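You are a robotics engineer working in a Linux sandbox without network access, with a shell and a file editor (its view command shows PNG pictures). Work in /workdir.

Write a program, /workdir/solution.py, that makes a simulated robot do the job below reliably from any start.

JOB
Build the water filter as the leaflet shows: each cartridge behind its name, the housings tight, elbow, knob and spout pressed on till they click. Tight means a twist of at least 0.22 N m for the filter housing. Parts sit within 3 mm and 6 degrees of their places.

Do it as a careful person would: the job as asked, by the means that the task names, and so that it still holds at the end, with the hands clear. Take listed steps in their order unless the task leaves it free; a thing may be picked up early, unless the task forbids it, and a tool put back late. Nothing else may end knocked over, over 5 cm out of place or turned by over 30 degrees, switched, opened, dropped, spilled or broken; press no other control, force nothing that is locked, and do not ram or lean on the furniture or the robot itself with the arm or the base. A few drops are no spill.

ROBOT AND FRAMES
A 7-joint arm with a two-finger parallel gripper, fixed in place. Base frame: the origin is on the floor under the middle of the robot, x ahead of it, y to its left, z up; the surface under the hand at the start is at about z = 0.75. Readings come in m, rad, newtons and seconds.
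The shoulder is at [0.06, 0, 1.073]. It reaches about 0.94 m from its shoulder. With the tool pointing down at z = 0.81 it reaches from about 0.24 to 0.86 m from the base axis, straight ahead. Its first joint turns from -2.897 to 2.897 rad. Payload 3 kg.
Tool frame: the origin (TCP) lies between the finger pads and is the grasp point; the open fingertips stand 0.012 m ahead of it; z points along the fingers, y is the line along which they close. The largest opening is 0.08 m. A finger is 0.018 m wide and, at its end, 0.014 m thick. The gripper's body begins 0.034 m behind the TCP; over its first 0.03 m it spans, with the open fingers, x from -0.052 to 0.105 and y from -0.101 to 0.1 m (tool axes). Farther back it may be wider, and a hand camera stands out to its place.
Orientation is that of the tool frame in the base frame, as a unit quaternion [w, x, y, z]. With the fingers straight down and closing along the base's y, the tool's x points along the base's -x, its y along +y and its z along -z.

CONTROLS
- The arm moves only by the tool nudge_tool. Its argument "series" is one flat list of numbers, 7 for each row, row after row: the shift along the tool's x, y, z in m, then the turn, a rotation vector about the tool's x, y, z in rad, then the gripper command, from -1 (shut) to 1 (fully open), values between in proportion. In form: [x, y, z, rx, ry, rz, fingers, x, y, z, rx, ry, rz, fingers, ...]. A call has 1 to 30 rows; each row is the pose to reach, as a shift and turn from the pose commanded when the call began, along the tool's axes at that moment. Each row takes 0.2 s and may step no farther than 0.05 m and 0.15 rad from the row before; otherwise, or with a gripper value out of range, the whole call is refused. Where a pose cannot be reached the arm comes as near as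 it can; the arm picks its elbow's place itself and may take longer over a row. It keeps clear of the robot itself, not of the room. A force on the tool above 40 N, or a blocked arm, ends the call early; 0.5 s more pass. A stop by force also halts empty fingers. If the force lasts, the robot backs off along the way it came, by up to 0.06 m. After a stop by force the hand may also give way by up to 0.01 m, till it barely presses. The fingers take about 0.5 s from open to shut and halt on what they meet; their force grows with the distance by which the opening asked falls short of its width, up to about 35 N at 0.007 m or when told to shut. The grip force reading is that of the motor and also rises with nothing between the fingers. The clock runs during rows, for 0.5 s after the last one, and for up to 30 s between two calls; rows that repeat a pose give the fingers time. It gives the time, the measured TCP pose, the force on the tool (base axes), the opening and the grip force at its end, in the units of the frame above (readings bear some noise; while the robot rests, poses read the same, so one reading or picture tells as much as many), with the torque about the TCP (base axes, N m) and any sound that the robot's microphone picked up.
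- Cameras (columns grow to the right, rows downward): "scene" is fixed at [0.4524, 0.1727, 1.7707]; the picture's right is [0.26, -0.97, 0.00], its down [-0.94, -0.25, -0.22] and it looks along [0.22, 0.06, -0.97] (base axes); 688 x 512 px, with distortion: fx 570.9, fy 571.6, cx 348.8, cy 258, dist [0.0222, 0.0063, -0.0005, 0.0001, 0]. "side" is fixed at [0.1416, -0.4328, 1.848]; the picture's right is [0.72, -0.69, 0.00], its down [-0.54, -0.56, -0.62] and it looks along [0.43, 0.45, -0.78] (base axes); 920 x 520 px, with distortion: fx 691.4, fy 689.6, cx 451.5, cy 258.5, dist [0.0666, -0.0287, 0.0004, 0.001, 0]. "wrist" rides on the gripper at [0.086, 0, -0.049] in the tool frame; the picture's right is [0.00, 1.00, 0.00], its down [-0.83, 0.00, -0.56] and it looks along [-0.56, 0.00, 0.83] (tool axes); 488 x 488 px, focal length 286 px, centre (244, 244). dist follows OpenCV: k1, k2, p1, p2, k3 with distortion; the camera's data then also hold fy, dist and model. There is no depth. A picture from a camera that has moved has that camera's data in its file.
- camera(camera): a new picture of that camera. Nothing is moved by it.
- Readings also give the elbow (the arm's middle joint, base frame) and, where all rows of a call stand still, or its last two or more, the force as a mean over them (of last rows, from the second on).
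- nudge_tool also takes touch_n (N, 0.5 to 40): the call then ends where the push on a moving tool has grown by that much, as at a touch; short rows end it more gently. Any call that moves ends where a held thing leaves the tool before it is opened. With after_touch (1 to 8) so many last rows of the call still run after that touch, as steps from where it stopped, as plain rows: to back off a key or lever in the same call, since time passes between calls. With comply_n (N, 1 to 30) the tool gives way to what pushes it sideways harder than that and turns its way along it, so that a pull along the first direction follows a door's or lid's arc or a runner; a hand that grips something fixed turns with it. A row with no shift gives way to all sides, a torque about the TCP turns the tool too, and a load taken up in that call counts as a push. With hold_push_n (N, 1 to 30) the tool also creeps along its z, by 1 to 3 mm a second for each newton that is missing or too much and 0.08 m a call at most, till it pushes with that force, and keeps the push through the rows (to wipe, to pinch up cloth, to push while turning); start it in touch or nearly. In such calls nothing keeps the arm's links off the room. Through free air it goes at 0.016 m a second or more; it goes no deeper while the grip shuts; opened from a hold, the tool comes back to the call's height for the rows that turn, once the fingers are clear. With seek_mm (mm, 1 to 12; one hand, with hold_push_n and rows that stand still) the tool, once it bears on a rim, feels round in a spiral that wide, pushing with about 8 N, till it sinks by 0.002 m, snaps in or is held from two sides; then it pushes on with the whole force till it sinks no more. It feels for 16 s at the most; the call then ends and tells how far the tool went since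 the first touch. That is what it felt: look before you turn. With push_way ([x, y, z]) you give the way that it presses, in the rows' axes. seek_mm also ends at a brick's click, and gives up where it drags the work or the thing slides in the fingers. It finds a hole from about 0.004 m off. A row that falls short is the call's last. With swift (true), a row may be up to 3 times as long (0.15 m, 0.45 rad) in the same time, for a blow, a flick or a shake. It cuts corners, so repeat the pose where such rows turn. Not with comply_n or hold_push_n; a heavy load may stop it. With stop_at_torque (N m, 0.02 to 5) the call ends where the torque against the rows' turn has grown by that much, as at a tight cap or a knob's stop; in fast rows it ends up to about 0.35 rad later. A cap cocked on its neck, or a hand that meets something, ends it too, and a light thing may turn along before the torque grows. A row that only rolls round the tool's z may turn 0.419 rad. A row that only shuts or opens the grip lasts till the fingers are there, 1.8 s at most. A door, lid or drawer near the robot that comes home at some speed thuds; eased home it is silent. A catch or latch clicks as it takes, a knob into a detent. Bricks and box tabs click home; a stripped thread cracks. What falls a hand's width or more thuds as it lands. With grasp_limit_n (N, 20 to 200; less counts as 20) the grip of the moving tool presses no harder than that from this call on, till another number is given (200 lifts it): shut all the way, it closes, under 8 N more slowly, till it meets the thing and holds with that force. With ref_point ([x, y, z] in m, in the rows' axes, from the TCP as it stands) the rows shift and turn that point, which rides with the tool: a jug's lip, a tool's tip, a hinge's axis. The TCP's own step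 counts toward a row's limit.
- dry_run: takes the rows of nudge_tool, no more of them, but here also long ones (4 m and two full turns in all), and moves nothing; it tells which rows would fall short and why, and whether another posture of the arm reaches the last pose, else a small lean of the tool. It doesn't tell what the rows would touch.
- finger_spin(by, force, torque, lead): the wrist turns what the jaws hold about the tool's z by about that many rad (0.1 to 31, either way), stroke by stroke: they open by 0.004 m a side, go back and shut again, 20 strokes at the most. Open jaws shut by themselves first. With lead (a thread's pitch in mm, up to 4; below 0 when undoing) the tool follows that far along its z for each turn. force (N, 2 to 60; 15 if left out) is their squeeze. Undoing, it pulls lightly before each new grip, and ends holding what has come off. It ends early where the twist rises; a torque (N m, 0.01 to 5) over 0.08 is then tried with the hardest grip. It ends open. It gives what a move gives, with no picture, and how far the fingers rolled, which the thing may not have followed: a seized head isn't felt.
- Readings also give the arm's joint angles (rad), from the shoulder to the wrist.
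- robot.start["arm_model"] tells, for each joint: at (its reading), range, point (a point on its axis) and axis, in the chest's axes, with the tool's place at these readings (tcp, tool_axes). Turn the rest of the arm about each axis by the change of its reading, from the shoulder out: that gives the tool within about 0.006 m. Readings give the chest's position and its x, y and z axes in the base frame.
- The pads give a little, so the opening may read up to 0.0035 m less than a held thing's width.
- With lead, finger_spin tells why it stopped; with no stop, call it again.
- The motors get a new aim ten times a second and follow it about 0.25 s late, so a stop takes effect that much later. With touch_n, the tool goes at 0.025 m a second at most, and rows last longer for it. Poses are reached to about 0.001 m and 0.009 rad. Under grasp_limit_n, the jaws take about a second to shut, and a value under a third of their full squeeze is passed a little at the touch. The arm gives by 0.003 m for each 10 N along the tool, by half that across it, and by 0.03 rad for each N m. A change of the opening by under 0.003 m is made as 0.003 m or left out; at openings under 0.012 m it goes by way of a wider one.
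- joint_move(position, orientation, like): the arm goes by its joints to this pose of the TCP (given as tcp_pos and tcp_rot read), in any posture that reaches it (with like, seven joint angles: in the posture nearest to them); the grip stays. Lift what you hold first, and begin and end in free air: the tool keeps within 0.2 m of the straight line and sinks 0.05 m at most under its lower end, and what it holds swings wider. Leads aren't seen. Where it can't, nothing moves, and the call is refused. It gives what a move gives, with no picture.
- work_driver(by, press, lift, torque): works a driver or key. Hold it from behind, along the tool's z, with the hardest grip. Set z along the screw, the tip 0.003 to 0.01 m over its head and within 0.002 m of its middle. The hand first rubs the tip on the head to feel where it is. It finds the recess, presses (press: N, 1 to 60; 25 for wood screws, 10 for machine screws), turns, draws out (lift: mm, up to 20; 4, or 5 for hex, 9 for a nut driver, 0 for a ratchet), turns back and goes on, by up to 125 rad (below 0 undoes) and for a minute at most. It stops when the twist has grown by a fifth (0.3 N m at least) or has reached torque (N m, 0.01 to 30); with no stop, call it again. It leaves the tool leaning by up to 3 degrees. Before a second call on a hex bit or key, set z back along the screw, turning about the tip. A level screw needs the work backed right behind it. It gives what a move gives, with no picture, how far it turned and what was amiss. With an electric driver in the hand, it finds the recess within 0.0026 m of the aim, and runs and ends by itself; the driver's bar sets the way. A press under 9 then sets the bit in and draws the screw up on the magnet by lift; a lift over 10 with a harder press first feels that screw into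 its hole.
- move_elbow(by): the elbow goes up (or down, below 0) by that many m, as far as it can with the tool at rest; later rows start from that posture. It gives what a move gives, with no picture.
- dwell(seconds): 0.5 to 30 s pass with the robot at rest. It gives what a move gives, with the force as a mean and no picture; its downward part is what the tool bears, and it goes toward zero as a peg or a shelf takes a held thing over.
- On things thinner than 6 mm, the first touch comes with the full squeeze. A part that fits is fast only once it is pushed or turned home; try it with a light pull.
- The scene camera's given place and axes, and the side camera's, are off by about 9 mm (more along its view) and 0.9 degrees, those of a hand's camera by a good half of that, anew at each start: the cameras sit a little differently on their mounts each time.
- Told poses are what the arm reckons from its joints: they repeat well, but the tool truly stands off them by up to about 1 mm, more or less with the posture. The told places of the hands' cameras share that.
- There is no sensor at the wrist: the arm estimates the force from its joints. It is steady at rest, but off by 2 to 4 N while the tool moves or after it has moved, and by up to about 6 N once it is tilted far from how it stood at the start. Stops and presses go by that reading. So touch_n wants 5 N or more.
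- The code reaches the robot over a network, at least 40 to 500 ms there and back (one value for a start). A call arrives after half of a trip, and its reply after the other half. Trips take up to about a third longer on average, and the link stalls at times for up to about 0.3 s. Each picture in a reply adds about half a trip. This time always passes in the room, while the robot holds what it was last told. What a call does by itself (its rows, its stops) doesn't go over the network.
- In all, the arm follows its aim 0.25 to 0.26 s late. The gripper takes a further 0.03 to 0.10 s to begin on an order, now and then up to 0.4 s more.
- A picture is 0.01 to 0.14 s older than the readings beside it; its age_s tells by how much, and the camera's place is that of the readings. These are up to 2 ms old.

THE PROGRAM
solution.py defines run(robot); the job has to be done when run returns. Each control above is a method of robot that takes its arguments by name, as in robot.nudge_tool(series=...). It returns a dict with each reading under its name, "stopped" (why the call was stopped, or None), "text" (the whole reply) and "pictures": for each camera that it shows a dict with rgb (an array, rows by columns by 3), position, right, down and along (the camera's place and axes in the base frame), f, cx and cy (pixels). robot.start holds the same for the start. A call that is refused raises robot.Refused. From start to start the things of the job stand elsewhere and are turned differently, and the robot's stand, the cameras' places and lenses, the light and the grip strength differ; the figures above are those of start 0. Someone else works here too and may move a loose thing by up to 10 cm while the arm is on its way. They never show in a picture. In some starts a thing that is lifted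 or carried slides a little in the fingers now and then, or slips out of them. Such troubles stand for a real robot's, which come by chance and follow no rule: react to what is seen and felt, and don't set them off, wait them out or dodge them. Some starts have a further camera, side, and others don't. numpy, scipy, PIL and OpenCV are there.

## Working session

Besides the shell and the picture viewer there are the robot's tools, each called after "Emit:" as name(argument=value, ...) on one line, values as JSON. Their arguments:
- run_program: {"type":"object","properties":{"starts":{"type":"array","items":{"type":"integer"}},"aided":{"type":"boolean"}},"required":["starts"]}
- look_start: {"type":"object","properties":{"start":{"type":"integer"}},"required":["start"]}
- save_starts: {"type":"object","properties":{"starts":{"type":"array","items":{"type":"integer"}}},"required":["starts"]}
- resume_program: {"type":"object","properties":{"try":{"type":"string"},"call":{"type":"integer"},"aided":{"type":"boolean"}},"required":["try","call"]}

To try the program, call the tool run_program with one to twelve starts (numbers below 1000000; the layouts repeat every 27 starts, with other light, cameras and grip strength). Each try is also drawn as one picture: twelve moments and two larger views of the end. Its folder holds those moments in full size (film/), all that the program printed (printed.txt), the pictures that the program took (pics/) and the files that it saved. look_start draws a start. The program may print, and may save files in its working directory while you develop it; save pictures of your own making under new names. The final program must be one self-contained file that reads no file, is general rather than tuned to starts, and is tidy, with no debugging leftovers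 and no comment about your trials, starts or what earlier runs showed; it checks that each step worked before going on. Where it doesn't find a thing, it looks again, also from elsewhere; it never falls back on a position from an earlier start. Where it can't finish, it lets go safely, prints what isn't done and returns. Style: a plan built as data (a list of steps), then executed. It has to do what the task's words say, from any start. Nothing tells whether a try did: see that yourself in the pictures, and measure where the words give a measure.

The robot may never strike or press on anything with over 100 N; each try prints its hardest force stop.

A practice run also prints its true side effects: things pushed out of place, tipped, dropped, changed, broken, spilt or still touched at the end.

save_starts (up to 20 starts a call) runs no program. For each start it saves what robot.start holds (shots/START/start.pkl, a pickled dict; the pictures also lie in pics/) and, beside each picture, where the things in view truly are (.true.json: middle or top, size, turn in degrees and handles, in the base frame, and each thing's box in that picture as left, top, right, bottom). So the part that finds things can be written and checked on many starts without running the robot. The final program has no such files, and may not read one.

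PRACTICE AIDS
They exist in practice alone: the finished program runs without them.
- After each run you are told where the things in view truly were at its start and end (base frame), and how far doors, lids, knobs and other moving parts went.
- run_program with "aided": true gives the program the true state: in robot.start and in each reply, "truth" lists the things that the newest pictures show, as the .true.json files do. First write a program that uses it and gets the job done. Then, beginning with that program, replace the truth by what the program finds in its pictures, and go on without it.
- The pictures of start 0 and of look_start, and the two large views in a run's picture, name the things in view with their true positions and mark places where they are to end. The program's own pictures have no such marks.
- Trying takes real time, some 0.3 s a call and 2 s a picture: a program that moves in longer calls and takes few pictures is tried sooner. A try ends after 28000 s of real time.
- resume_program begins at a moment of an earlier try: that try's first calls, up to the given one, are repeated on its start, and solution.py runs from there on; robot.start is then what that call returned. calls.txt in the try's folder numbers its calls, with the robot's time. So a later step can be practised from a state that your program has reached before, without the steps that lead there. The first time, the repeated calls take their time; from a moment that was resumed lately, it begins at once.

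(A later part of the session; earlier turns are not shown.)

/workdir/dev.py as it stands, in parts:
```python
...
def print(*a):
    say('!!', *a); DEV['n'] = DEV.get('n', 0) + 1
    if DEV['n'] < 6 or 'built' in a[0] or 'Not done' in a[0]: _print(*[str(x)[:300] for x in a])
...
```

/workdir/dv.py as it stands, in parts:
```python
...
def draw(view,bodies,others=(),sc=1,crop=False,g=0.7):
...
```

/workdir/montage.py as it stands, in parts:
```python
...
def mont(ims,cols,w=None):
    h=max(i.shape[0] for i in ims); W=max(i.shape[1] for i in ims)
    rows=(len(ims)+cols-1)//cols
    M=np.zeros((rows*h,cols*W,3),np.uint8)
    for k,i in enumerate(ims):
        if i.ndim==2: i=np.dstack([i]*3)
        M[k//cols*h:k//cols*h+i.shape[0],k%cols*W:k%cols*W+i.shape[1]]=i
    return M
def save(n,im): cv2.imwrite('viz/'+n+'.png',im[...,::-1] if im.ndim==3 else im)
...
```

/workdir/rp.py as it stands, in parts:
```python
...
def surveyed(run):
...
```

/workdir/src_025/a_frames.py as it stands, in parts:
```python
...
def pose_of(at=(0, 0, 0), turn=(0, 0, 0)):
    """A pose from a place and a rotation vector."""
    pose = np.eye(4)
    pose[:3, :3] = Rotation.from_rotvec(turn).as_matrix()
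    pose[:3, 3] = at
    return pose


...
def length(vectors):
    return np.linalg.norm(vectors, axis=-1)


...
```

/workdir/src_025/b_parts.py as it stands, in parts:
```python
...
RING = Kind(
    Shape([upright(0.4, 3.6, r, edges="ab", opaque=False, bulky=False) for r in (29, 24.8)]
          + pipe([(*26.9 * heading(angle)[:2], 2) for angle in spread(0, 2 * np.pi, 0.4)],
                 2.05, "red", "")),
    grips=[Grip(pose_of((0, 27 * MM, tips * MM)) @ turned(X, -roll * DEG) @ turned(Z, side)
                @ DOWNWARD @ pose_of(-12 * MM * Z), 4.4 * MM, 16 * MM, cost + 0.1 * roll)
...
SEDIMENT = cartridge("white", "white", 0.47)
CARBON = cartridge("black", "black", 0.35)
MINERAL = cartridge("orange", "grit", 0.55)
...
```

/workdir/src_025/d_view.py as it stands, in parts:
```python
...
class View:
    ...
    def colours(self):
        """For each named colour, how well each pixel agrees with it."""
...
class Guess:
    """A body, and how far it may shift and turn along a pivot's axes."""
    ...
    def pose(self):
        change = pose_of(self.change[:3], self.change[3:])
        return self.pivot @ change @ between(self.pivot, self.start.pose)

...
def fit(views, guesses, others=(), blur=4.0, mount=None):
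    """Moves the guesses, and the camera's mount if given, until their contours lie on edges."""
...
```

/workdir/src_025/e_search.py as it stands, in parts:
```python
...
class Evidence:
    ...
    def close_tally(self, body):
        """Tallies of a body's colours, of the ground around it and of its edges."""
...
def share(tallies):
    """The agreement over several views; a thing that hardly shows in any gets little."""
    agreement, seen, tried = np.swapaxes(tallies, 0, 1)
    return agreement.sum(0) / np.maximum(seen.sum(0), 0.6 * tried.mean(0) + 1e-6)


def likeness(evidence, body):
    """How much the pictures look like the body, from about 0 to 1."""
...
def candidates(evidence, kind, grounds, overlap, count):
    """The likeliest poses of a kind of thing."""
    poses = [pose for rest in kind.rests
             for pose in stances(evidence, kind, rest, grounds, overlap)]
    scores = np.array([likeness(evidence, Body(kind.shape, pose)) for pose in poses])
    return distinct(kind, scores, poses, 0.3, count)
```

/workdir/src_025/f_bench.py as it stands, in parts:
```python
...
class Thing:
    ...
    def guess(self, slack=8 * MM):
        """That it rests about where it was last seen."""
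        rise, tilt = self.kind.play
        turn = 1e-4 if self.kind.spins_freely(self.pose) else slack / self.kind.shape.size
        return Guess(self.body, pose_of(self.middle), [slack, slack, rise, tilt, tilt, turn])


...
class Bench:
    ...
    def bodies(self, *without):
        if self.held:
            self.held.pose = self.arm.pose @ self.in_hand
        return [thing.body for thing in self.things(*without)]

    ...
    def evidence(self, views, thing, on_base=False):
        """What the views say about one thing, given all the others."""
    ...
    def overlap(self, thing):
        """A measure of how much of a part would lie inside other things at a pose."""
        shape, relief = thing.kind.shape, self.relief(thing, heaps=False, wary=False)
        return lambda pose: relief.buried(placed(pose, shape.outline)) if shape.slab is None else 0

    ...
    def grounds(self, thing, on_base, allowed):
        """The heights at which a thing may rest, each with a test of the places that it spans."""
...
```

View /workdir/runs/026_start117/film.png

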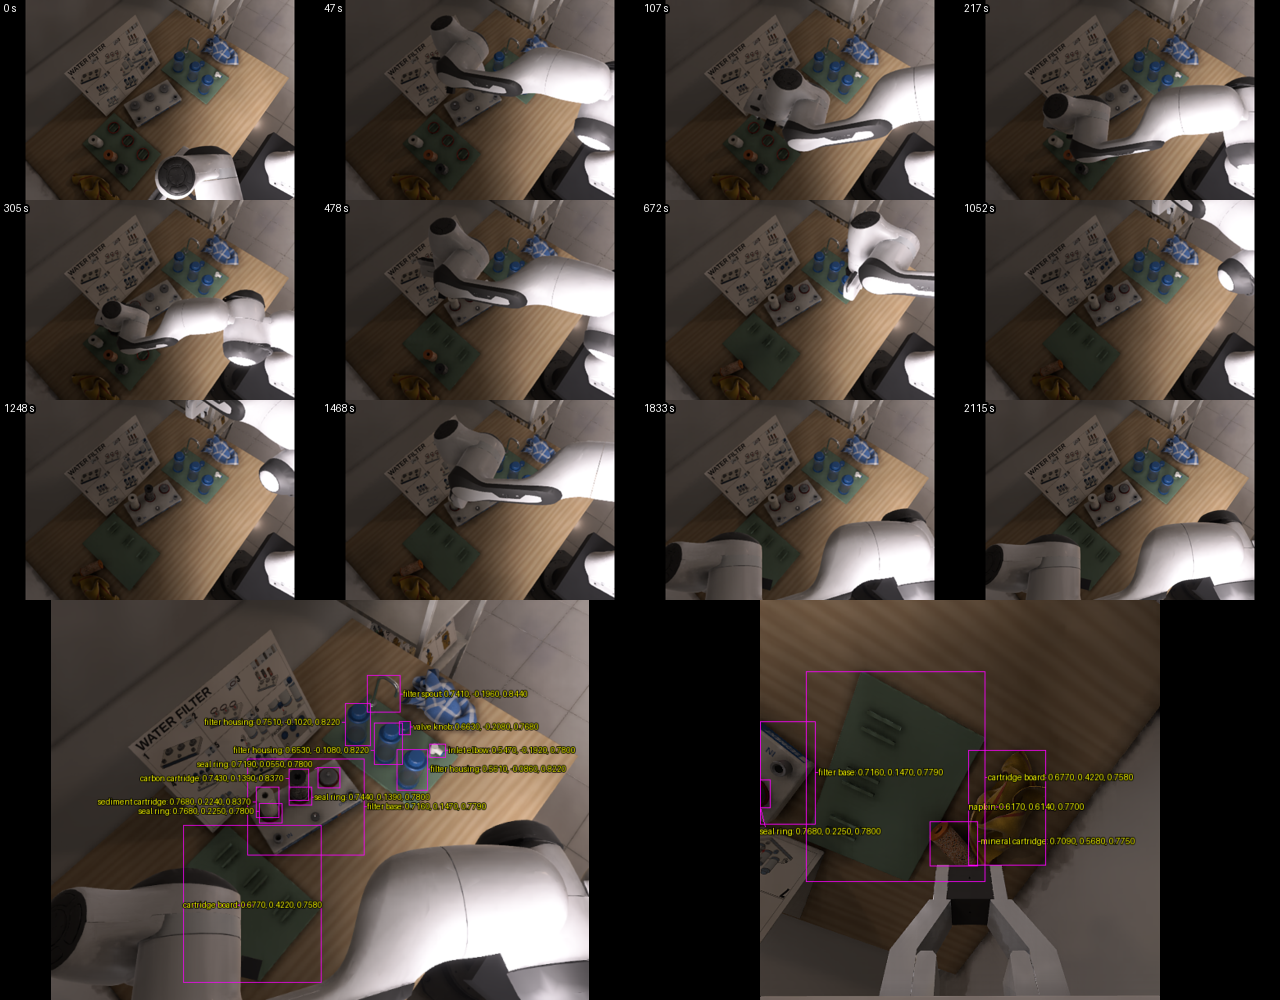

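```bash
cd /workdir && cat pm.py && cat src/e_search.py src/f_bench.py
```

```text
import glob,re,sys,json,numpy as np
from PIL import Image, ImageDraw
run=sys.argv[1]; lo,hi=int(sys.argv[2]),int(sys.argv[3])
cams=[int(l.split()[0]) for l in open(f'runs/{run}/calls.txt') if l.strip().endswith('camera')]
P=sorted([p for p in glob.glob(f'runs/{run}/pics/*.png') if not p.split('/')[-1].startswith('000')],key=lambda p:int(p.split('/')[-1].split('_')[0]))
print(len(cams),len(P))
ims=[]
for c,p in zip(cams,P):
    if lo<=c<=hi:
        j=json.load(open(p[:-4]+'.json')); print(c,p,j['position'],j['along'])
        im=Image.open(p).convert('RGB').resize((400,400)); ImageDraw.Draw(im).text((4,4),str(c),fill='yellow'); ims.append(im)
cols=4; W=Image.new('RGB',(400*cols,400*((len(ims)+cols-1)//cols)))
for i,im in enumerate(ims): W.paste(im,(400*(i%cols),400*(i//cols)))
W.save('viz/m.png')


# ---------------------------------------------------------------------------------------------
# Searching pictures for a thing
# ---------------------------------------------------------------------------------------------

def peaks(scores, places, apart, count):
    """Indices of the highest scores whose places lie apart."""
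    chosen, left = [], np.argsort(-scores)
    while len(left) and len(chosen) < count:
        chosen.append(left[0])
        left = left[length(places[left] - places[left[0]]) > apart]
    return chosen


class Evidence:
    """What a view says for or against a thing, leaving out what known things explain."""

    def __init__(self, view, known, plate=np.empty((0, 3))):
        self.view = view
        self.free = np.float32(view.open * (1 - view.cover(known))).ravel()
        self.on_plate = view.cover(plate).ravel()
        self.grain = self.free * view.grain.ravel()
        self.maps = {}

    def colour(self, name):
        """Agreement with a colour, or with "ground", for each pixel."""
        if name not in self.maps:
            ground = {"green": 1, "wood": 1, "grey": self.on_plate}
            parts = ground if name == "ground" else {name: 1}
            colour = sum(np.float32(self.view.colours[part]).ravel() * weight
                         for part, weight in parts.items())
            doubtful = self.on_plate * np.float32(name in ("grey", "white", "black", "chrome"))
            self.maps[name] = self.free * colour * (1 - 0.45 * doubtful)
        return self.maps[name]

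    def pixels_of(self, name):
        rows, columns = np.nonzero(self.colour(name).reshape(self.view.open.shape) > 0.5)
        return np.c_[columns, rows]

    def tally(self, points, names, offsets=np.zeros((1, 3))):
        """For coloured points at each offset: their agreement, and how many of them show."""
        view, camera = self.view, self.view.camera
        local = (np.float32(offsets @ camera[:3, :3])[:, None]
                 + np.float32((points - camera[:3, 3]) @ camera[:3, :3]))
        where = view.index(np.float32(view.centre)
                           + view.focal * local[..., :2] / np.maximum(local[..., 2:], 1e-3))
        agreement = sum((self.colour(name)[where[:, names == name]].sum(1) for name in set(names)),
                        np.zeros(len(offsets)))
        return agreement, self.free[where].sum(1), np.full(len(offsets), len(points))

    def close_tally(self, body):
        """Tallies of a body's colours, of the ground around it and of its edges."""
        view, eye, (shape, pose) = self.view, self.view.eye, body
        coat, names = placed(pose, some(shape.coat, 300)), some(shape.coat_colour, 300)
        facing = ~hidden(coat + 2 * MM * unit(eye - coat), eye, [body])
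        points, tangents = contour(body, eye)
        visible = ~hidden(points, eye, [body])
        points, tangents = points[visible], tangents[visible]
        aside = (3 * MM + 0.03 * shape.size) * unit(np.cross(tangents, eye - points))
        around = np.vstack([points + aside, points - aside])
        around = around[~hidden(around + 0.2 * unit(around - eye), eye, [body])]
        pixels, along = view.directions(points, tangents)
        edge = view.index(pixels)
        agreement = (self.grain[edge] * (along @ [1, -1j]) ** 2).real.sum()
        return (self.tally(coat[facing], names[facing]),
                self.tally(around, np.full(len(around), shape.ground)),
                ([agreement], [self.free[edge].sum()], [len(edge)]))


def share(tallies):
    """The agreement over several views; a thing that hardly shows in any gets little."""
    agreement, seen, tried = np.swapaxes(tallies, 0, 1)
    return agreement.sum(0) / np.maximum(seen.sum(0), 0.6 * tried.mean(0) + 1e-6)


def likeness(evidence, body):
    """How much the pictures look like the body, from about 0 to 1."""
    tallies = [each.close_tally(body) for each in evidence if each.view.takes_in(body)]
    if not tallies:
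        return 0.0
    colour, ground, edges = (share(part)[0] for part in zip(*tallies))
    return 0.5 * colour * (0.2 + 0.8 * ground) + 0.5 * edges * (0.3 + 0.7 * colour)


def glance(evidence, inside, names, around, ground, places):
    """A quick score at each place: the colours of some points, and ground at others."""
    colour = share([each.tally(inside, names, places) for each in evidence])
    return colour * (0.1 + share([each.tally(around, np.full(len(around), ground), places)
                                  for each in evidence]))


def stances(evidence, kind, rest, grounds, overlap):
    """Promising poses of a thing in one of its rests.

    A ground is a height and a test of places. `overlap` tells how much a pose is inside things."""
    shape, coat = kind.shape, placed(rest, kind.shape.coat)
    shiny = shape.coat_colour == "chrome"
    top = np.argmax(coat[:, 2] - 0.01 * length(coat - coat.mean(0)) - shiny)
    rest, anchor = shifted(rest, coat[top] * [-1, -1, 0]), coat[top] * Z
    places = [np.empty((0, 3))]
    for height, spans in grounds:
        seen = np.vstack([each.view.onto_level(each.pixels_of(shape.coat_colour[top]),
                                               height + anchor[2]) for each in evidence])
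        cells = np.unique(np.round(seen[:, :2] / kind.spacing) @ [1, 1j]) * kind.spacing
        seen = np.c_[cells.real, cells.imag, np.full(len(cells), height)]
        places.append(seen[spans(seen)])
    places = np.vstack(places)
    around = some(Relief(placed(rest, shape.skin), -1).fringe(2 + (shape.size > 0.1)), 24)
    inside, names = placed(rest, some(shape.coat, 24)), some(shape.coat_colour, 24)
    peak, peak_names = anchor + 0.5 * kind.spacing * circle(Z, 3), shape.coat_colour[[top] * 3]
    yaws, weights = [0.0], 0.2 + share([each.tally(peak, peak_names, places) for each in evidence])
    if not kind.spins_freely(rest):
        yaws = spread(0, 2 * np.pi, min(2 * kind.spacing / shape.size, 20 * DEG))[1:]
        halo = anchor + np.percentile(length(around[:, :2]), 25) * circle(Z, 12)
        scores = glance(evidence, peak, peak_names, halo, shape.ground, places)
        places, weights = places[np.argsort(-scores)[:800]], 1.0
    scores, poses = [], []
    for yaw in yaws:
        turn = turned(Z, yaw)
        score = weights * glance(evidence, placed(turn, inside), names, placed(turn, around),
                                 shape.ground, places)
        for best in peaks(score, places, 1.9 * kind.spacing, 3 + 20 // len(yaws)):
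            pose = shifted(turn @ rest, places[best])
            if overlap(pose) < 0.45:
                scores.append(score[best])
                poses.append(pose)
    return distinct(kind, np.array(scores), poses, 0.12, 20)


def distinct(kind, scores, poses, apart, count):
    """The best poses that differ from each other by some share of the thing's size."""
    shape = kind.shape
    ends = shape.middle + shape.size * np.array([Z, -Z, Y * (not kind.round)])
    marks = [placed(pose, ends).ravel() for pose in poses]
    return [poses[k] for k in peaks(scores, np.array(marks), apart * shape.size, count)]


def candidates(evidence, kind, grounds, overlap, count):
    """The likeliest poses of a kind of thing."""
    poses = [pose for rest in kind.rests
             for pose in stances(evidence, kind, rest, grounds, overlap)]
    scores = np.array([likeness(evidence, Body(kind.shape, pose)) for pose in poses])
    return distinct(kind, scores, poses, 0.3, count)


# ---------------------------------------------------------------------------------------------
# The table as the robot knows it
# ---------------------------------------------------------------------------------------------

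@dataclass(eq=False)
class Thing:
    """`pose` is where it was last seen, and `found` whether it is believed to be there still."""
    name: str
    kind: Kind
    pose: np.ndarray = None
    found: bool = False

    @property
    def body(self):
        return Body(self.kind.shape, self.pose)

    @property
    def middle(self):
        return placed(self.pose, self.kind.shape.middle[None])[0]

    @property
    def outline(self):
        return placed(self.pose, self.kind.shape.outline)

    def spans(self, places, margin=0.0):
        """Which places lie over its slab."""
        local = placed(np.linalg.inv(self.pose), places)
        return (abs(local[:, :2]) < self.kind.shape.slab[:2] + margin).all(1)

    def guess(self, slack=8 * MM):
        """That it rests about where it was last seen."""
        rise, tilt = self.kind.play
        turn = 1e-4 if self.kind.spins_freely(self.pose) else slack / self.kind.shape.size
        return Guess(self.body, pose_of(self.middle), [slack, slack, rise, tilt, tilt, turn])


CAMERA = np.array([0.086, 0, -0.049])
SIGHT = unit(np.array([-0.36, 0, 0.93]))


def sightings():
    """Tool poses at the origin that look down on a place from all sides, at several slants."""
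    downs = [-Z] + [np.sin(slant) * heading(side) - np.cos(slant) * Z
                    for slant in (18 * DEG, 34 * DEG) for side in np.arange(0, 360, 45) * DEG]
    tools = []
    for upright_tool in SPINS[::2] @ DOWNWARD:
        sight = upright_tool[:3, :3] @ SIGHT
        tools += [turned(unit(np.cross(sight, down)), np.arccos(min(sight @ down, 1)))
                  @ upright_tool for down in downs]
    return np.array(tools)


SIGHTINGS = sightings()


class Bench:
    """Looks at the table and keeps track of everything on it."""

    def __init__(self, robot, parts):
        self.robot, self.arm, self.mount = robot, Arm(robot), Mount()
        self.base, self.loose = Thing("base", BASE), list(parts)
        self.boards = [Thing("board", BOARD), Thing("board", BOARD)]
        self.tray, self.holders = None, []
        self.due, self.seat = None, None
        self.held, self.grip, self.tried = None, None, []
        self.heaps, self.clear = np.empty((2, 0, 3))
        self.fence = np.array([[1, 0, -2.0]])

    # What is known ---------------------------------------------------------------------------

    def things(self, *without):
        return [thing for thing in (self.base, *self.loose, *self.boards)
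                if thing.found and thing not in without]

    @property
    def in_hand(self):
        """The pose of what the hand holds, in the tool's frame."""
        return np.linalg.inv(self.grip.tool)

    def bodies(self, *without):
        if self.held:
            self.held.pose = self.arm.pose @ self.in_hand
        return [thing.body for thing in self.things(*without)]

    def load(self):
        """The outline of what the hand holds, in the tool's frame."""
        return placed(self.in_hand, self.held.kind.shape.outline) if self.held else np.empty((0, 3))

    def relief(self, *without, heaps=True, wary=True):
        """The height map. A wary one is high everywhere while anything is unaccounted for."""
        points = [skins(self.bodies(self.held, *without)), [[0.5, 0, TABLE]], *[self.heaps] * heaps]
        complete = all(thing.found for thing in (self.base, *self.loose))
        return Relief(np.vstack(points), TABLE + 0.19 if wary and not complete else TABLE)

    def indoors(self, outlines, margin=0.04):
        """Which outlines stay over the table as far as it was seen; beyond may be walls."""
        return (outlines[..., :2] @ self.fence[:, :2].T + self.fence[:, 2]).max((-1, -2)) < -margin

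    def join_to_base(self, thing, seat):
        self.loose.remove(thing)
        self.base.kind = replace(self.base.kind,
                                 shape=self.base.kind.shape.joined(thing.kind.shape, seat))

    # Looking ---------------------------------------------------------------------------------

    def go(self, tool):
        self.arm.travel(tool, self.relief(), self.load())

    def snap(self):
        fingers = finger_points(self.arm.pose[None], self.arm.width)[0]
        picture = self.robot.camera(camera="wrist")["pictures"]["wrist"]
        return View(picture, self.mount, np.split(fingers, 2))

    def look_at(self, points, distance, earlier=(), subject=None, roll=None):
        """A view of the points from a free and easy place, and from a new side if possible.

        `roll` asks for a spin of the hand, from the one that has the camera toward the robot."""
        linkage, target = self.arm.linkage, (points.min(0) + points.max(0)) / 2
        tools = np.tile(SIGHTINGS, (3, 1, 1))
        distances = distance + np.repeat([0, 0.06, 0.14], len(SIGHTINGS))
        sights = tools[:, :3, :3] @ SIGHT
        eyes = target - distances[:, None] * sights
        tools[:, :3, 3] = eyes - tools[:, :3, :3] @ CAMERA
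        joints, margins, forearms = linkage.solve(tools)
        outlines = np.concatenate([placed(tools, np.vstack([HAND[::3], self.load()])), forearms,
                                   finger_points(tools, self.arm.width)[:, ::3]], 1)
        leans, spins = lean_and_spin(tools)
        costs = (20 * (distances - distance) + 2 * length(leans) ** 2
                 + 0.3 * abs(joints[:, 6] - self.arm.reading["joint angles"][6])
                 + 60 * np.maximum(linkage.stretch(tools) - Linkage.EASY_REACH, 0)
                 + 100 * (margins < 0.15) + 1000 * (self.relief().gap(outlines) < 20 * MM)
                 + 1000 * ~self.indoors(outlines[:, ::5]))
        if roll is not None:
            costs += 2 * wrapped(spins - linkage.azimuth(target) - roll) ** 2
        for view in earlier:
            costs += 5 * np.exp(-(length(unit(target - view.eye) - sights) / 0.45) ** 2)
        others, best = self.bodies(subject, self.held), np.argsort(costs)[:60]
        costs = costs[best] + [12 * hidden(some(points, 60), eyes[k], others).mean() for k in best]
        if costs.min() >= 1000:
            raise Mishap("there is no room to look from")
        self.go(self.arm.within_reach(tools[best[np.argmin(costs)]]))
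        return self.snap()

    def look_at_thing(self, thing, earlier=(), roll=None):
        distance = 0.25 + 0.35 * thing.kind.shape.size
        return self.look_at(thing.outline, distance, earlier, thing, roll)

    def evidence(self, views, thing, on_base=False):
        """What the views say about one thing, given all the others."""
        if thing in self.boards:
            known = skins(board.body for board in self.boards if board.found and board is not thing)
            return [Evidence(view, known) for view in views]
        if not on_base or self.base not in self.things(thing):
            return [Evidence(view, skins(self.bodies(thing, *self.boards))) for view in views]
        base, flat = skins([self.base.body]), self.base.kind.shape.skin[:, 2] == PLATE_TOP * MM
        known = np.vstack([skins(self.bodies(thing, self.base, *self.boards)), base[~flat]])
        return [Evidence(view, known, base[flat]) for view in views]

    def evidence_at(self, views, thing):
        """What the views say about a thing about the place where it is believed to be."""
        on_base = self.base.found and self.base.spans(thing.middle[None], 0.02)[0]
        return self.evidence(views, thing, on_base)

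    def likeness(self, thing, views):
        return likeness(self.evidence_at(views, thing), thing.body)

    def overlap(self, thing):
        """A measure of how much of a part would lie inside other things at a pose."""
        shape, relief = thing.kind.shape, self.relief(thing, heaps=False, wary=False)
        return lambda pose: relief.buried(placed(pose, shape.outline)) if shape.slab is None else 0

    def merit(self, thing, guess, evidence, lenience=1.0):
        """How good a fit of the thing is; zero if it cannot be the thing."""
        shape, score = thing.kind.shape, likeness(evidence, guess.body)
        if score < lenience * thing.kind.likely:
            return 0.0
        if shape.slab is None and (guess.support < lenience * 0.42
                                   or self.overlap(thing)(guess.pose) > 0.3):
            return 0.0
        return score + 0.5 * guess.support

    def refine(self, thing, views, slack=8 * MM, blur=4.0):
        """Fits a thing to the views."""
        guess = thing.guess(slack)
        fit(views, [guess], self.bodies(thing), blur)
        self.rest(thing, guess.pose)
        return guess

    def rest(self, thing, pose):
        """Gives a thing a pose, raised by as much as a part would stick in the table or a board."""
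        points = placed(pose, thing.kind.shape.skin)
        floor = np.full(len(points), TABLE)
        for board in self.things(self.base, *self.loose):
            floor[board.spans(points, -4 * MM)] = TABLE + board.kind.shape.slab[2]
        sunk = np.clip((floor - points[:, 2]).max(), 0, 4 * MM)
        thing.pose = shifted(pose, sunk * Z) if thing in self.loose else pose

    def support(self, thing, views):
        return support(views, thing.body, self.bodies(thing))

    # Finding things --------------------------------------------------------------------------

    def grounds(self, thing, on_base, allowed):
        """The heights at which a thing may rest, each with a test of the places that it spans."""
        slabs = [slab for slab in ([self.base] if on_base else self.boards)
                 if slab.found and thing.kind.shape.slab is None]

        def on_table(places):
            return allowed(places) & ~np.any([slab.spans(places, -0.03) for slab in slabs], 0)

        return [(TABLE, on_table)] * (not on_base) + [
            (TABLE + slab.kind.shape.slab[2],
             lambda places, slab=slab: allowed(places) & slab.spans(places, 0.03))
            for slab in slabs]

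    def search(self, thing, views, near=None, within=0.2):
        """The pose at which the views show a thing best, if they show it, and its merit."""
        def allowed(places):
            inside = abs(self.arm.linkage.radius(places) - 0.6) < 0.37
            return inside if near is None else inside & (length((places - near)[:, :2]) < within)

        kind, others, overlap = thing.kind, self.bodies(thing), self.overlap(thing)
        best, most = None, 0.0
        for on_base in (False, True):
            grounds = self.grounds(thing, on_base, allowed)
            if grounds and best is None:
                evidence = self.evidence(views, thing, on_base)
                for pose in candidates(evidence, kind, grounds, overlap, 5):
                    guess = replace(thing, pose=pose).guess(3 * kind.spacing)
                    fit(views, [guess], others, blur=kind.spacing / (0.75 * MM))
                    merit = self.merit(thing, guess, evidence)
                    if merit > most:
                        best, most = guess.pose, merit
        return best, most

    def spot(self, thing, views, near=None):
        """Takes a thing's pose from the views, and tells whether they show it."""
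        pose, _ = self.search(thing, views, near)
        thing.found = pose is not None
        if thing.found:
            thing.pose = pose
        return thing.found

    def is_seated(self, thing, views, least_support=0.47, within=np.inf):
        """Whether the views show the part that is due on its seat; if so, it gets that pose.

        The seat counts only `within` some distance of the part's last place."""
        if thing is not self.due or not self.base.found:
            return False
        seat, others = self.base.pose @ self.seat, self.bodies(thing)
        if length((thing.pose - seat)[:2, 3]) > within:
            return False
        doubt = [1.5 * MM, 1.5 * MM, thing.kind.rise, 1.5 * DEG, 1.5 * DEG, 4 * DEG]
        guesses = [Guess(Body(thing.kind.shape, pose), pose, doubt)
                   for pose in seat @ np.array([np.eye(4), *thing.kind.faults])]
        for guess in guesses:
            fit(views, [guess], others)
        best = max(guesses, key=lambda guess: guess.support + 0.01 * (guess is guesses[0]))
        if best.support < least_support or colouring(views, best.body, others) < 0.3:
            return False
        thing.pose, thing.found = best.pose, True
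        return True

    def find(self, thing):
        """Looks for a thing about its last place, and then all over the table."""
        thing.found, views = False, []
        if thing.pose is not None:
            near = np.r_[thing.middle[:2], TABLE + 0.02]
            for _ in range(4):
                views.append(self.look_at(near + 0.08 * circle(Z, 20), 0.34, views))
                if len(views) > 1 and self.spot(thing, views, near):
                    return views
            if self.is_seated(thing, views):
                return views
        for depth in (0.0, -0.2, 0.12):
            views += self.sweep(depth, 0.3)
            if self.spot(thing, views):
                return views
        raise Mishap(f"the {thing.name} is nowhere to be seen")

    def find_missing(self):
        for thing in (self.base, *self.loose):
            if not thing.found:
                self.find(thing)

    def locate(self, thing):
        """Makes sure of a thing and its neighbours with a fresh look; returns the views."""
        for _ in range(4):
            self.find_missing()
            views = [self.look_at_thing(thing)]
            if not thing.kind.round:
                views.append(self.look_at_thing(thing, views))
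            if not self.has_stayed(thing, views):
                views = self.find(thing)[-2:]
                views.append(self.look_at_thing(thing, views))
                thing.found = self.has_stayed(thing, views)
            self.review(views[-1], thing)
            if all(each.found for each in (self.base, *self.loose)):
                return views
        raise Mishap(f"the {thing.name} could not be made out")

    def has_stayed(self, thing, views):
        """Whether the views show a thing about where it was. Its pose is brought up to date."""
        if self.is_seated(thing, views, within=10 * MM):
            return True
        before, guess = thing.middle, self.refine(thing, views, 4 * MM)
        merit = self.merit(thing, guess, self.evidence_at(views, thing), lenience=0.85)
        rival, rival_merit = self.search(thing, views, before, 0.15)
        if rival_merit > merit + 0.04:
            self.rest(thing, rival)
        return max(merit, rival_merit) > 0 and length(thing.middle - before) < 0.02

    def review(self, view, *without):
        """Notices which things in plain sight are no longer where they were."""
        for thing in self.things(self.held, *self.boards, *without):
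            points = thing.outline
            plain = view.shows(points) & ~hidden(points, view.eye, self.bodies(thing))
            if plain.mean() > 0.6 and length(thing.middle - view.eye) < 0.45:
                if self.likeness(thing, [view]) < 0.75 * thing.kind.likely:
                    thing.found = False

    # Getting to know the table ---------------------------------------------------------------

    def work_area(self):
        """Places on the table where the fixed camera sees the green of the boards."""
        for camera in ("scene", "side"):
            if camera in self.robot.start["pictures"]:
                view = View(self.robot.start["pictures"][camera], Mount())
                red, green, blue = cv2.split(np.log(view.blurred(2) + 8))
                mask = ndimage.binary_opening(green - np.maximum(red, blue) > 0.05, iterations=3)
                places = view.onto_level(np.argwhere(mask)[:, ::-1], TABLE)
                places = places[self.arm.linkage.radius(places) < 1.0]
                if len(places) > 300:
                    return places
        return np.array([0.6 * heading(angle) + TABLE * Z for angle in spread(-0.9, 0.9, 0.1)])

    def sweep(self, depth=0.0, wider=0.0):
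        """Views along a line across the work area, `depth` beyond its middle."""
        linkage, places = self.arm.linkage, self.work_area()
        low, high = np.percentile(linkage.azimuth(places), [3, 97])
        ahead, foot = (low + high) / 2, np.r_[linkage.shoulder[:2], TABLE]
        depth += np.percentile((places - foot) @ heading(ahead), [3, 97]).mean() + 0.04
        views = []
        for azimuth in spread(low + 0.12 - wider, high - 0.12 + wider, 0.17 / depth):
            radius = min(depth / np.cos(min(abs(azimuth - ahead), 1.0)), 0.85)
            target = foot + radius * heading(azimuth)
            tool = turned(Z, (ahead + azimuth) / 2) @ turned(Y, 0.25) @ DOWNWARD
            focus = CAMERA + 0.4 * unit(SIGHT - 0.22 * X)
            tool = self.arm.within_reach(shifted(tool, target - tool[:3, :3] @ focus))
            if self.indoors(placed(tool, HAND)):
                self.go(tool)
                views.append(self.snap())
        return views

    def map_table(self, views):
        """Notes where the table ends, where it is clear, and heaps for what else lies on it."""
        axis, known = np.arange(-1.2, 1.2, 0.01), skins(self.bodies(*self.boards))
        cells = lattice(axis, axis, [TABLE])
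        seen, ground = np.zeros((2, len(cells)))
        for view in views:
            close = length(cells - view.eye) < 0.62
            evidence, where = Evidence(view, known), view.index(view.project(cells[close]))
            seen[close] += evidence.free[where]
            ground[close] += evidence.colour("ground")[where]
        bare, covered = (np.reshape(mask, (len(axis), -1)) for mask in (
            ground > 0.35 * seen, (seen > 0) & (ground <= 0.35 * seen)))
        areas = ndimage.label(ndimage.binary_opening(bare, iterations=2))[0].ravel()
        sizes = np.bincount(areas)
        table = cells[(areas > 0) & (sizes[areas] > 0.2 * sizes[1:].max(initial=0))]
        self.fence = ConvexHull(np.vstack([table, 0.35 * circle(Z, 12)])[:, :2]).equations
        covered = ndimage.binary_opening(covered, iterations=1)
        inward = 0.01 * ndimage.distance_transform_edt(~bare).ravel()
        heaps = (cells + np.minimum(1.5 * inward, 0.27)[:, None] * Z)[
            covered.ravel() & (self.arm.linkage.radius(cells) > 0.45)
            & self.indoors(cells[:, None], -0.01)]
        self.heaps = (heaps[:, None] + lattice((-4, 0, 4), (-4, 0, 4), [0]) * MM).reshape(-1, 3)
        self.clear = cells[ndimage.binary_erosion(bare, iterations=6).ravel()]

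    def calibrate(self):
        """Learns the camera's offset by fitting the base to views from all round."""
        for _ in range(3):
            views = []
            for roll in (1.5, 0, -1.5, -2.7):
                views.append(self.look_at_thing(self.base, views, roll))
            if self.spot(self.base, views[-2:]):
                guess = self.base.guess(15 * MM)
                fit(views, [guess], blur=8, mount=self.mount)
                self.base.pose = guess.pose
                if min(self.support(self.base, [view]) for view in views) > 0.3:
                    return views
                self.mount.offset = np.eye(4)
            else:
                self.find(self.base)
        raise Mishap("the base could not be made out from close by")

    def note_holders(self):
        """The housings' board has two holders along the side that the housings leave free."""
        housings = [thing.middle for thing in self.things() if thing.kind is HOUSING]
        boards = [board for board in self.boards
                  if housings and board.found and board.spans(np.array(housings)).sum() > 1]
        if boards:
            self.tray = tray = boards[0]
            row, robot = placed(np.linalg.inv(tray.pose),
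                                [np.median(housings, 0), self.arm.linkage.shoulder])
            self.holders = [pose_of(np.multiply(at, [-np.sign(robot[0]), -np.sign(row[1]), 1]) * MM)
                            for at in HOLDERS]
            for holder in self.holders:
                tray.kind = replace(tray.kind, shape=tray.kind.shape.joined(HOLDER, holder))

    def survey(self):
        """Finds the base, the boards and the parts."""
        wide = self.sweep()
        self.mount.balance(wide)
        self.map_table(wide)
        if not self.spot(self.base, wide):
            wide = self.find(self.base)
        around, close = self.calibrate(), []
        for board in self.boards:
            if self.spot(board, wide + around):
                for roll in (-1.5, 1.5):
                    close.append(
                        self.look_at(board.outline + 0.03 * Z, 0.33, close[-1:], board, roll))
        for thing in sorted(self.loose, key=lambda part: -part.kind.shape.size * part.kind.round):
            self.spot(thing, close + wide)
        self.note_holders()
        things = self.things()
        guesses = [thing.guess() for thing in things]
        fit(around + close, guesses, blur=2, mount=self.mount)
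        for thing, guess in zip(things, guesses):
            thing.pose = guess.pose
        self.map_table(wide + around + close)
        for thing in self.loose:
            if thing.kind.stemmed:
                self.locate(thing)
        return True
```

```bash
cd /workdir && sed -n 255,300p runs/026_start117/calls.txt | awk '{printf "%s ", $0; if (NR%4==0) print ""}'; python pm.py 026_start117 255 300 | cut -c1-120
```

```text
255 579.0 s dwell 256 580.6 s nudge_tool 257 584.4 s nudge_tool 258 584.5 s camera 
259 591.1 s nudge_tool 260 593.3 s nudge_tool 261 593.4 s camera 262 601.3 s nudge_tool 
263 607.9 s nudge_tool 264 613.8 s nudge_tool 265 613.9 s camera 266 620.7 s nudge_tool 
267 620.8 s camera 268 630.7 s nudge_tool 269 635.7 s nudge_tool 270 636.5 s nudge_tool 
271 636.6 s camera 272 639.8 s nudge_tool 273 640.6 s nudge_tool 274 640.7 s camera 
275 643.7 s nudge_tool 276 644.5 s nudge_tool 277 644.6 s camera 278 647.7 s nudge_tool 
279 648.6 s nudge_tool 280 648.7 s camera 281 651.7 s nudge_tool 282 652.5 s nudge_tool 
283 652.6 s camera 284 655.8 s nudge_tool 285 656.6 s nudge_tool 286 656.7 s camera 
287 668.5 s nudge_tool 288 668.6 s camera 289 671.7 s nudge_tool 290 671.8 s camera 
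291 674.8 s nudge_tool 292 674.9 s camera 293 677.9 s nudge_tool 294 678.7 s nudge_tool 
295 678.8 s camera 296 682.2 s nudge_tool 297 683.1 s nudge_tool 298 683.2 s camera 
299 698.1 s nudge_tool 300 700.1 s nudge_tool 303 303
258 runs/026_start117/pics/295_wrist.png [0.6037, 0.3984, 1.0931] [0.2139, 0.4368, -0.8738]
261 runs/026_start117/pics/298_wrist.png [0.5433, 0.6068, 1.0516] [0.4767, -0.5515, -0.6845]
265 runs/026_start117/pics/303_wrist.png [0.8125, 0.3379, 1.0516] [-0.5899, 0.384, -0.7103]
267 runs/026_start117/pics/305_wrist.png [0.678, 0.5777, 1.0935] [-0.1907, -0.4183, -0.888]
271 runs/026_start117/pics/310_wrist.png [0.6545, -0.2583, 1.1313] [0.3393, -0.0284, -0.9403]
274 runs/026_start117/pics/313_wrist.png [0.6347, -0.1, 1.1323] [0.3372, 0.0121, -0.9413]
277 runs/026_start117/pics/316_wrist.png [0.6064, 0.0379, 1.1314] [0.3344, 0.0493, -0.9412]
280 runs/026_start117/pics/319_wrist.png [0.5795, 0.1695, 1.131] [0.336, 0.0855, -0.938]
283 runs/026_start117/pics/322_wrist.png [0.554, 0.308, 1.1306] [0.3182, 0.1232, -0.94]
286 runs/026_start117/pics/325_wrist.png [0.5136, 0.4628, 1.1311] [0.3016, 0.1558, -0.9407]
288 runs/026_start117/pics/327_wrist.png [0.4392, -0.1335, 1.1314] [0.3401, -0.0125, -0.9403]
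290 runs/026_start117/pics/330_wrist.png [0.4093, 0.0037, 1.1316] [0.3359, 0.0379, -0.9411]
292 runs/026_start117/pics/332_wrist.png [0.3844, 0.1274, 1.1316] [0.3277, 0.0919, -0.9403]
295 runs/026_start117/pics/335_wrist.png [0.3602, 0.2669, 1.1312] [0.3091, 0.1341, -0.9415]
298 runs/026_start117/pics/338_wrist.png [0.3271, 0.4661, 1.1314] [0.2826, 0.1884, -0.9406]
```

View /workdir/viz/m.png

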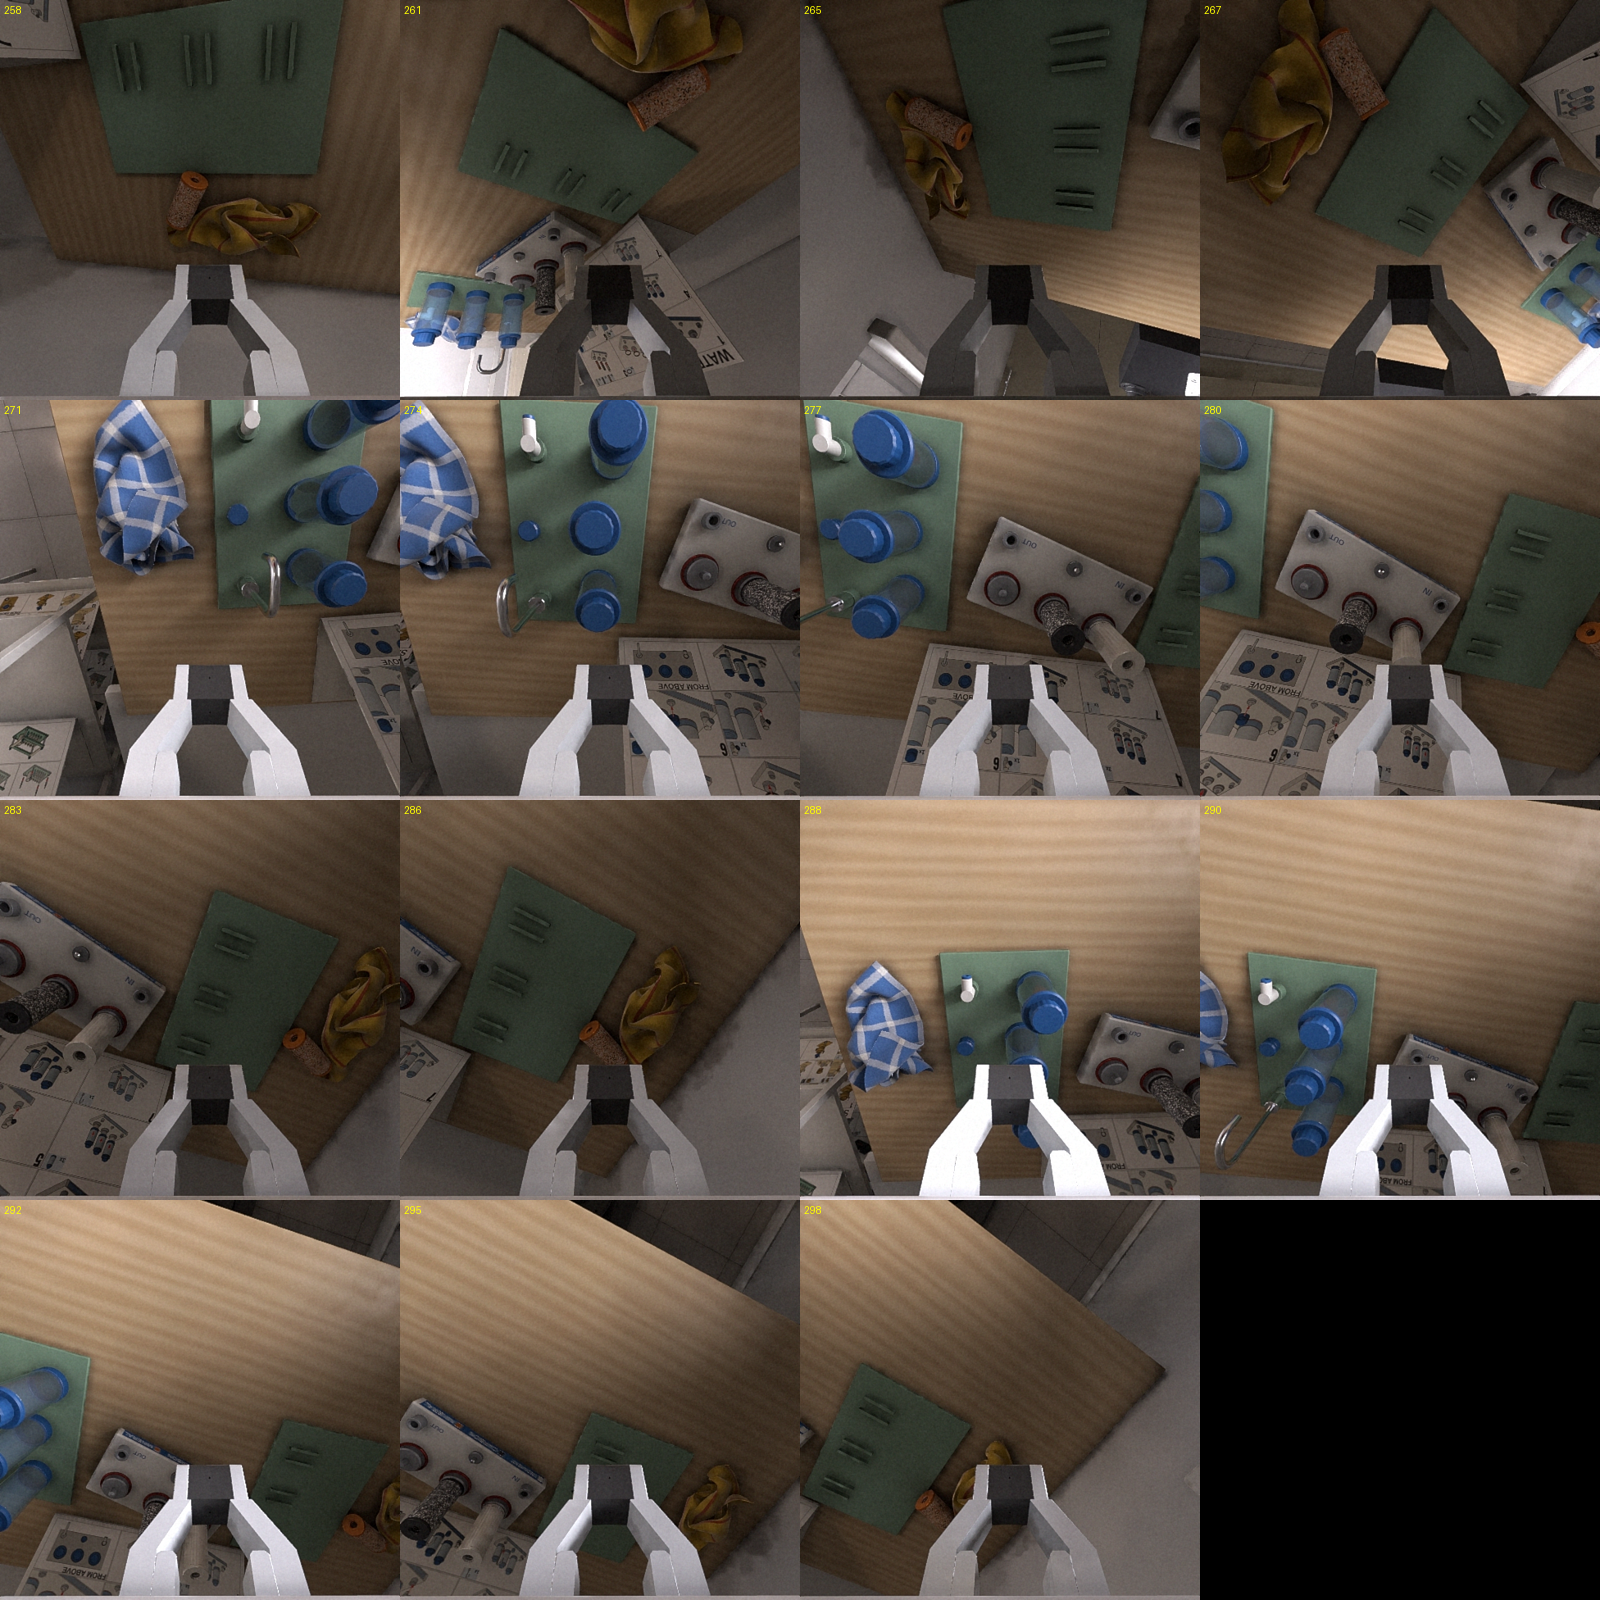

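Emit:
save_starts(starts=[117,121,120])

```text
shots/117: start.pkl, pics/000_scene.true.json, pics/000_wrist.true.json, pics/000_side.true.json
shots/121: start.pkl, pics/000_scene.true.json, pics/000_wrist.true.json, pics/000_side.true.json
shots/120: start.pkl, pics/000_scene.true.json, pics/000_wrist.true.json, pics/000_side.true.json
```

```bash
cd /workdir && export OMP_NUM_THREADS=1 && cat > t50.py <<'E'
from rp import *
b=surveyed('026_start117')
for t in b.loose:
    if t.kind in (RING,SEDIMENT,CARBON): t.found=False
b.loose=[t for t in b.loose if t.kind not in (RING,SEDIMENT,CARBON)]
th=next(t for t in b.loose if t.kind is MINERAL); th.found=False
V=[b.view(c,0.0) for c in (258,261,265,267)]
ev=b.evidence(V,th); 
allowed=lambda p: length((p-[.675,.474,0])[:,:2])<.2
C=candidates(ev,MINERAL,b.grounds(th,False,allowed),b.overlap(th),8)
G=[]
for p in C:
    g=replace(th,pose=p).guess(3*MINERAL.spacing); l0=likeness(ev,g.body); fit(V,[g],b.bodies(th),blur=4.6)
    t=replace(th,pose=g.pose); print(t.middle,g.pose[:3,2],round(l0,2),round(likeness(ev,g.body),2),round(g.support,2),round(b.overlap(th)(g.pose),2)); G.append(g)
g=Guess(G[0].body,pose_of(replace(th,pose=G[0].pose).middle),[.01,.01,.005,.1,.1,.1]); fit(V,[g],b.bodies(th),blur=6)
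print('free',replace(th,pose=g.pose).middle,g.pose[:3,2],likeness(ev,g.body),g.support)
print([np.round([share(p)[0] for p in zip(e.close_tally(g.body))],2) for e in ev])
ims=[draw(v,[g.body],crop=300) for v in V]
ims=[cv2.resize(i,(300,300)) for i in ims]
for n in ('grit','orange','wood'): ims+=[cv2.resize(np.uint8(255*np.dstack([np.float32(v.colours[n])]*3)),(300,300)) for v in V]
save('m',mont(ims,4))
E
python t50.py; cp viz/m.png viz/m1.png; cat runs/026_start121/calls.txt | sed -n 55,110p | awk '{printf "%s ", $0; if (NR%5==0) print ""}'
```

```text
[0.778 0.555 0.77 ] [-0.995 -0.102 -0.002] 0.43 0.43 0.32 0.0
[0.772 0.556 0.769] [-0.989 -0.145 -0.012] 0.42 0.43 0.36 0.0
[0.748 0.557 0.794] [0.004 0.003 1.   ] 0.42 0.39 0.36 0.0
[0.779 0.555 0.777] [-1.     0.003 -0.006] 0.41 0.43 0.31 0.0
[0.755 0.282 0.779] [-0.906  0.422  0.002] 0.41 0.45 0.38 0.13
[0.774 0.57  0.772] [-0.995 -0.096  0.006] 0.41 0.41 0.34 0.0
[0.753 0.281 0.769] [-0.908  0.419  0.   ] 0.41 0.45 0.36 0.25
[0.777 0.558 0.795] [-0.002  0.013  1.   ] 0.41 0.41 0.23 0.0
free [0.77  0.551 0.76 ] [-0.988  0.037 -0.149] 0.4381843761663293 0.41499955300371066
[array([0.83, 0.86, 0.15]), array([0.81, 0.95, 0.12]), array([0.84, 0.94, 0.11]), array([0.83, 0.91, 0.11])]
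55 197.0 s camera 56 206.9 s nudge_tool 57 207.9 s nudge_tool 58 208.1 s camera 59 214.2 s nudge_tool 
60 215.1 s nudge_tool 61 215.3 s camera 62 221.5 s nudge_tool 63 222.5 s nudge_tool 64 222.7 s camera 
65 228.0 s nudge_tool 66 229.0 s nudge_tool 67 229.2 s camera 68 263.9 s nudge_tool 69 264.8 s nudge_tool 
70 265.1 s camera 71 272.7 s nudge_tool 72 274.6 s nudge_tool 73 275.6 s nudge_tool 74 275.8 s camera 
75 280.5 s nudge_tool 76 287.4 s nudge_tool 77 290.6 s nudge_tool 78 290.8 s camera 79 292.3 s nudge_tool 
80 293.2 s nudge_tool 81 295.6 s nudge_tool 82 297.1 s nudge_tool 83 297.4 s camera 84 301.7 s nudge_tool 
85 303.7 s nudge_tool 86 305.4 s nudge_tool 87 309.7 s nudge_tool 88 310.7 s nudge_tool 89 310.9 s camera 
90 318.4 s nudge_tool 91 320.3 s nudge_tool 92 320.6 s camera 93 331.0 s nudge_tool 94 332.0 s nudge_tool 
95 332.2 s camera 96 335.9 s nudge_tool 97 339.8 s nudge_tool 98 340.8 s nudge_tool 99 341.0 s camera 
100 342.1 s nudge_tool 101 343.1 s nudge_tool 102 345.4 s nudge_tool 103 346.9 s nudge_tool 104 347.2 s camera 
105 349.1 s nudge_tool 106 349.3 s camera 107 354.1 s nudge_tool 108 356.8 s dwell 109 358.6 s nudge_tool 
110 360.2 s move_elbow 
```

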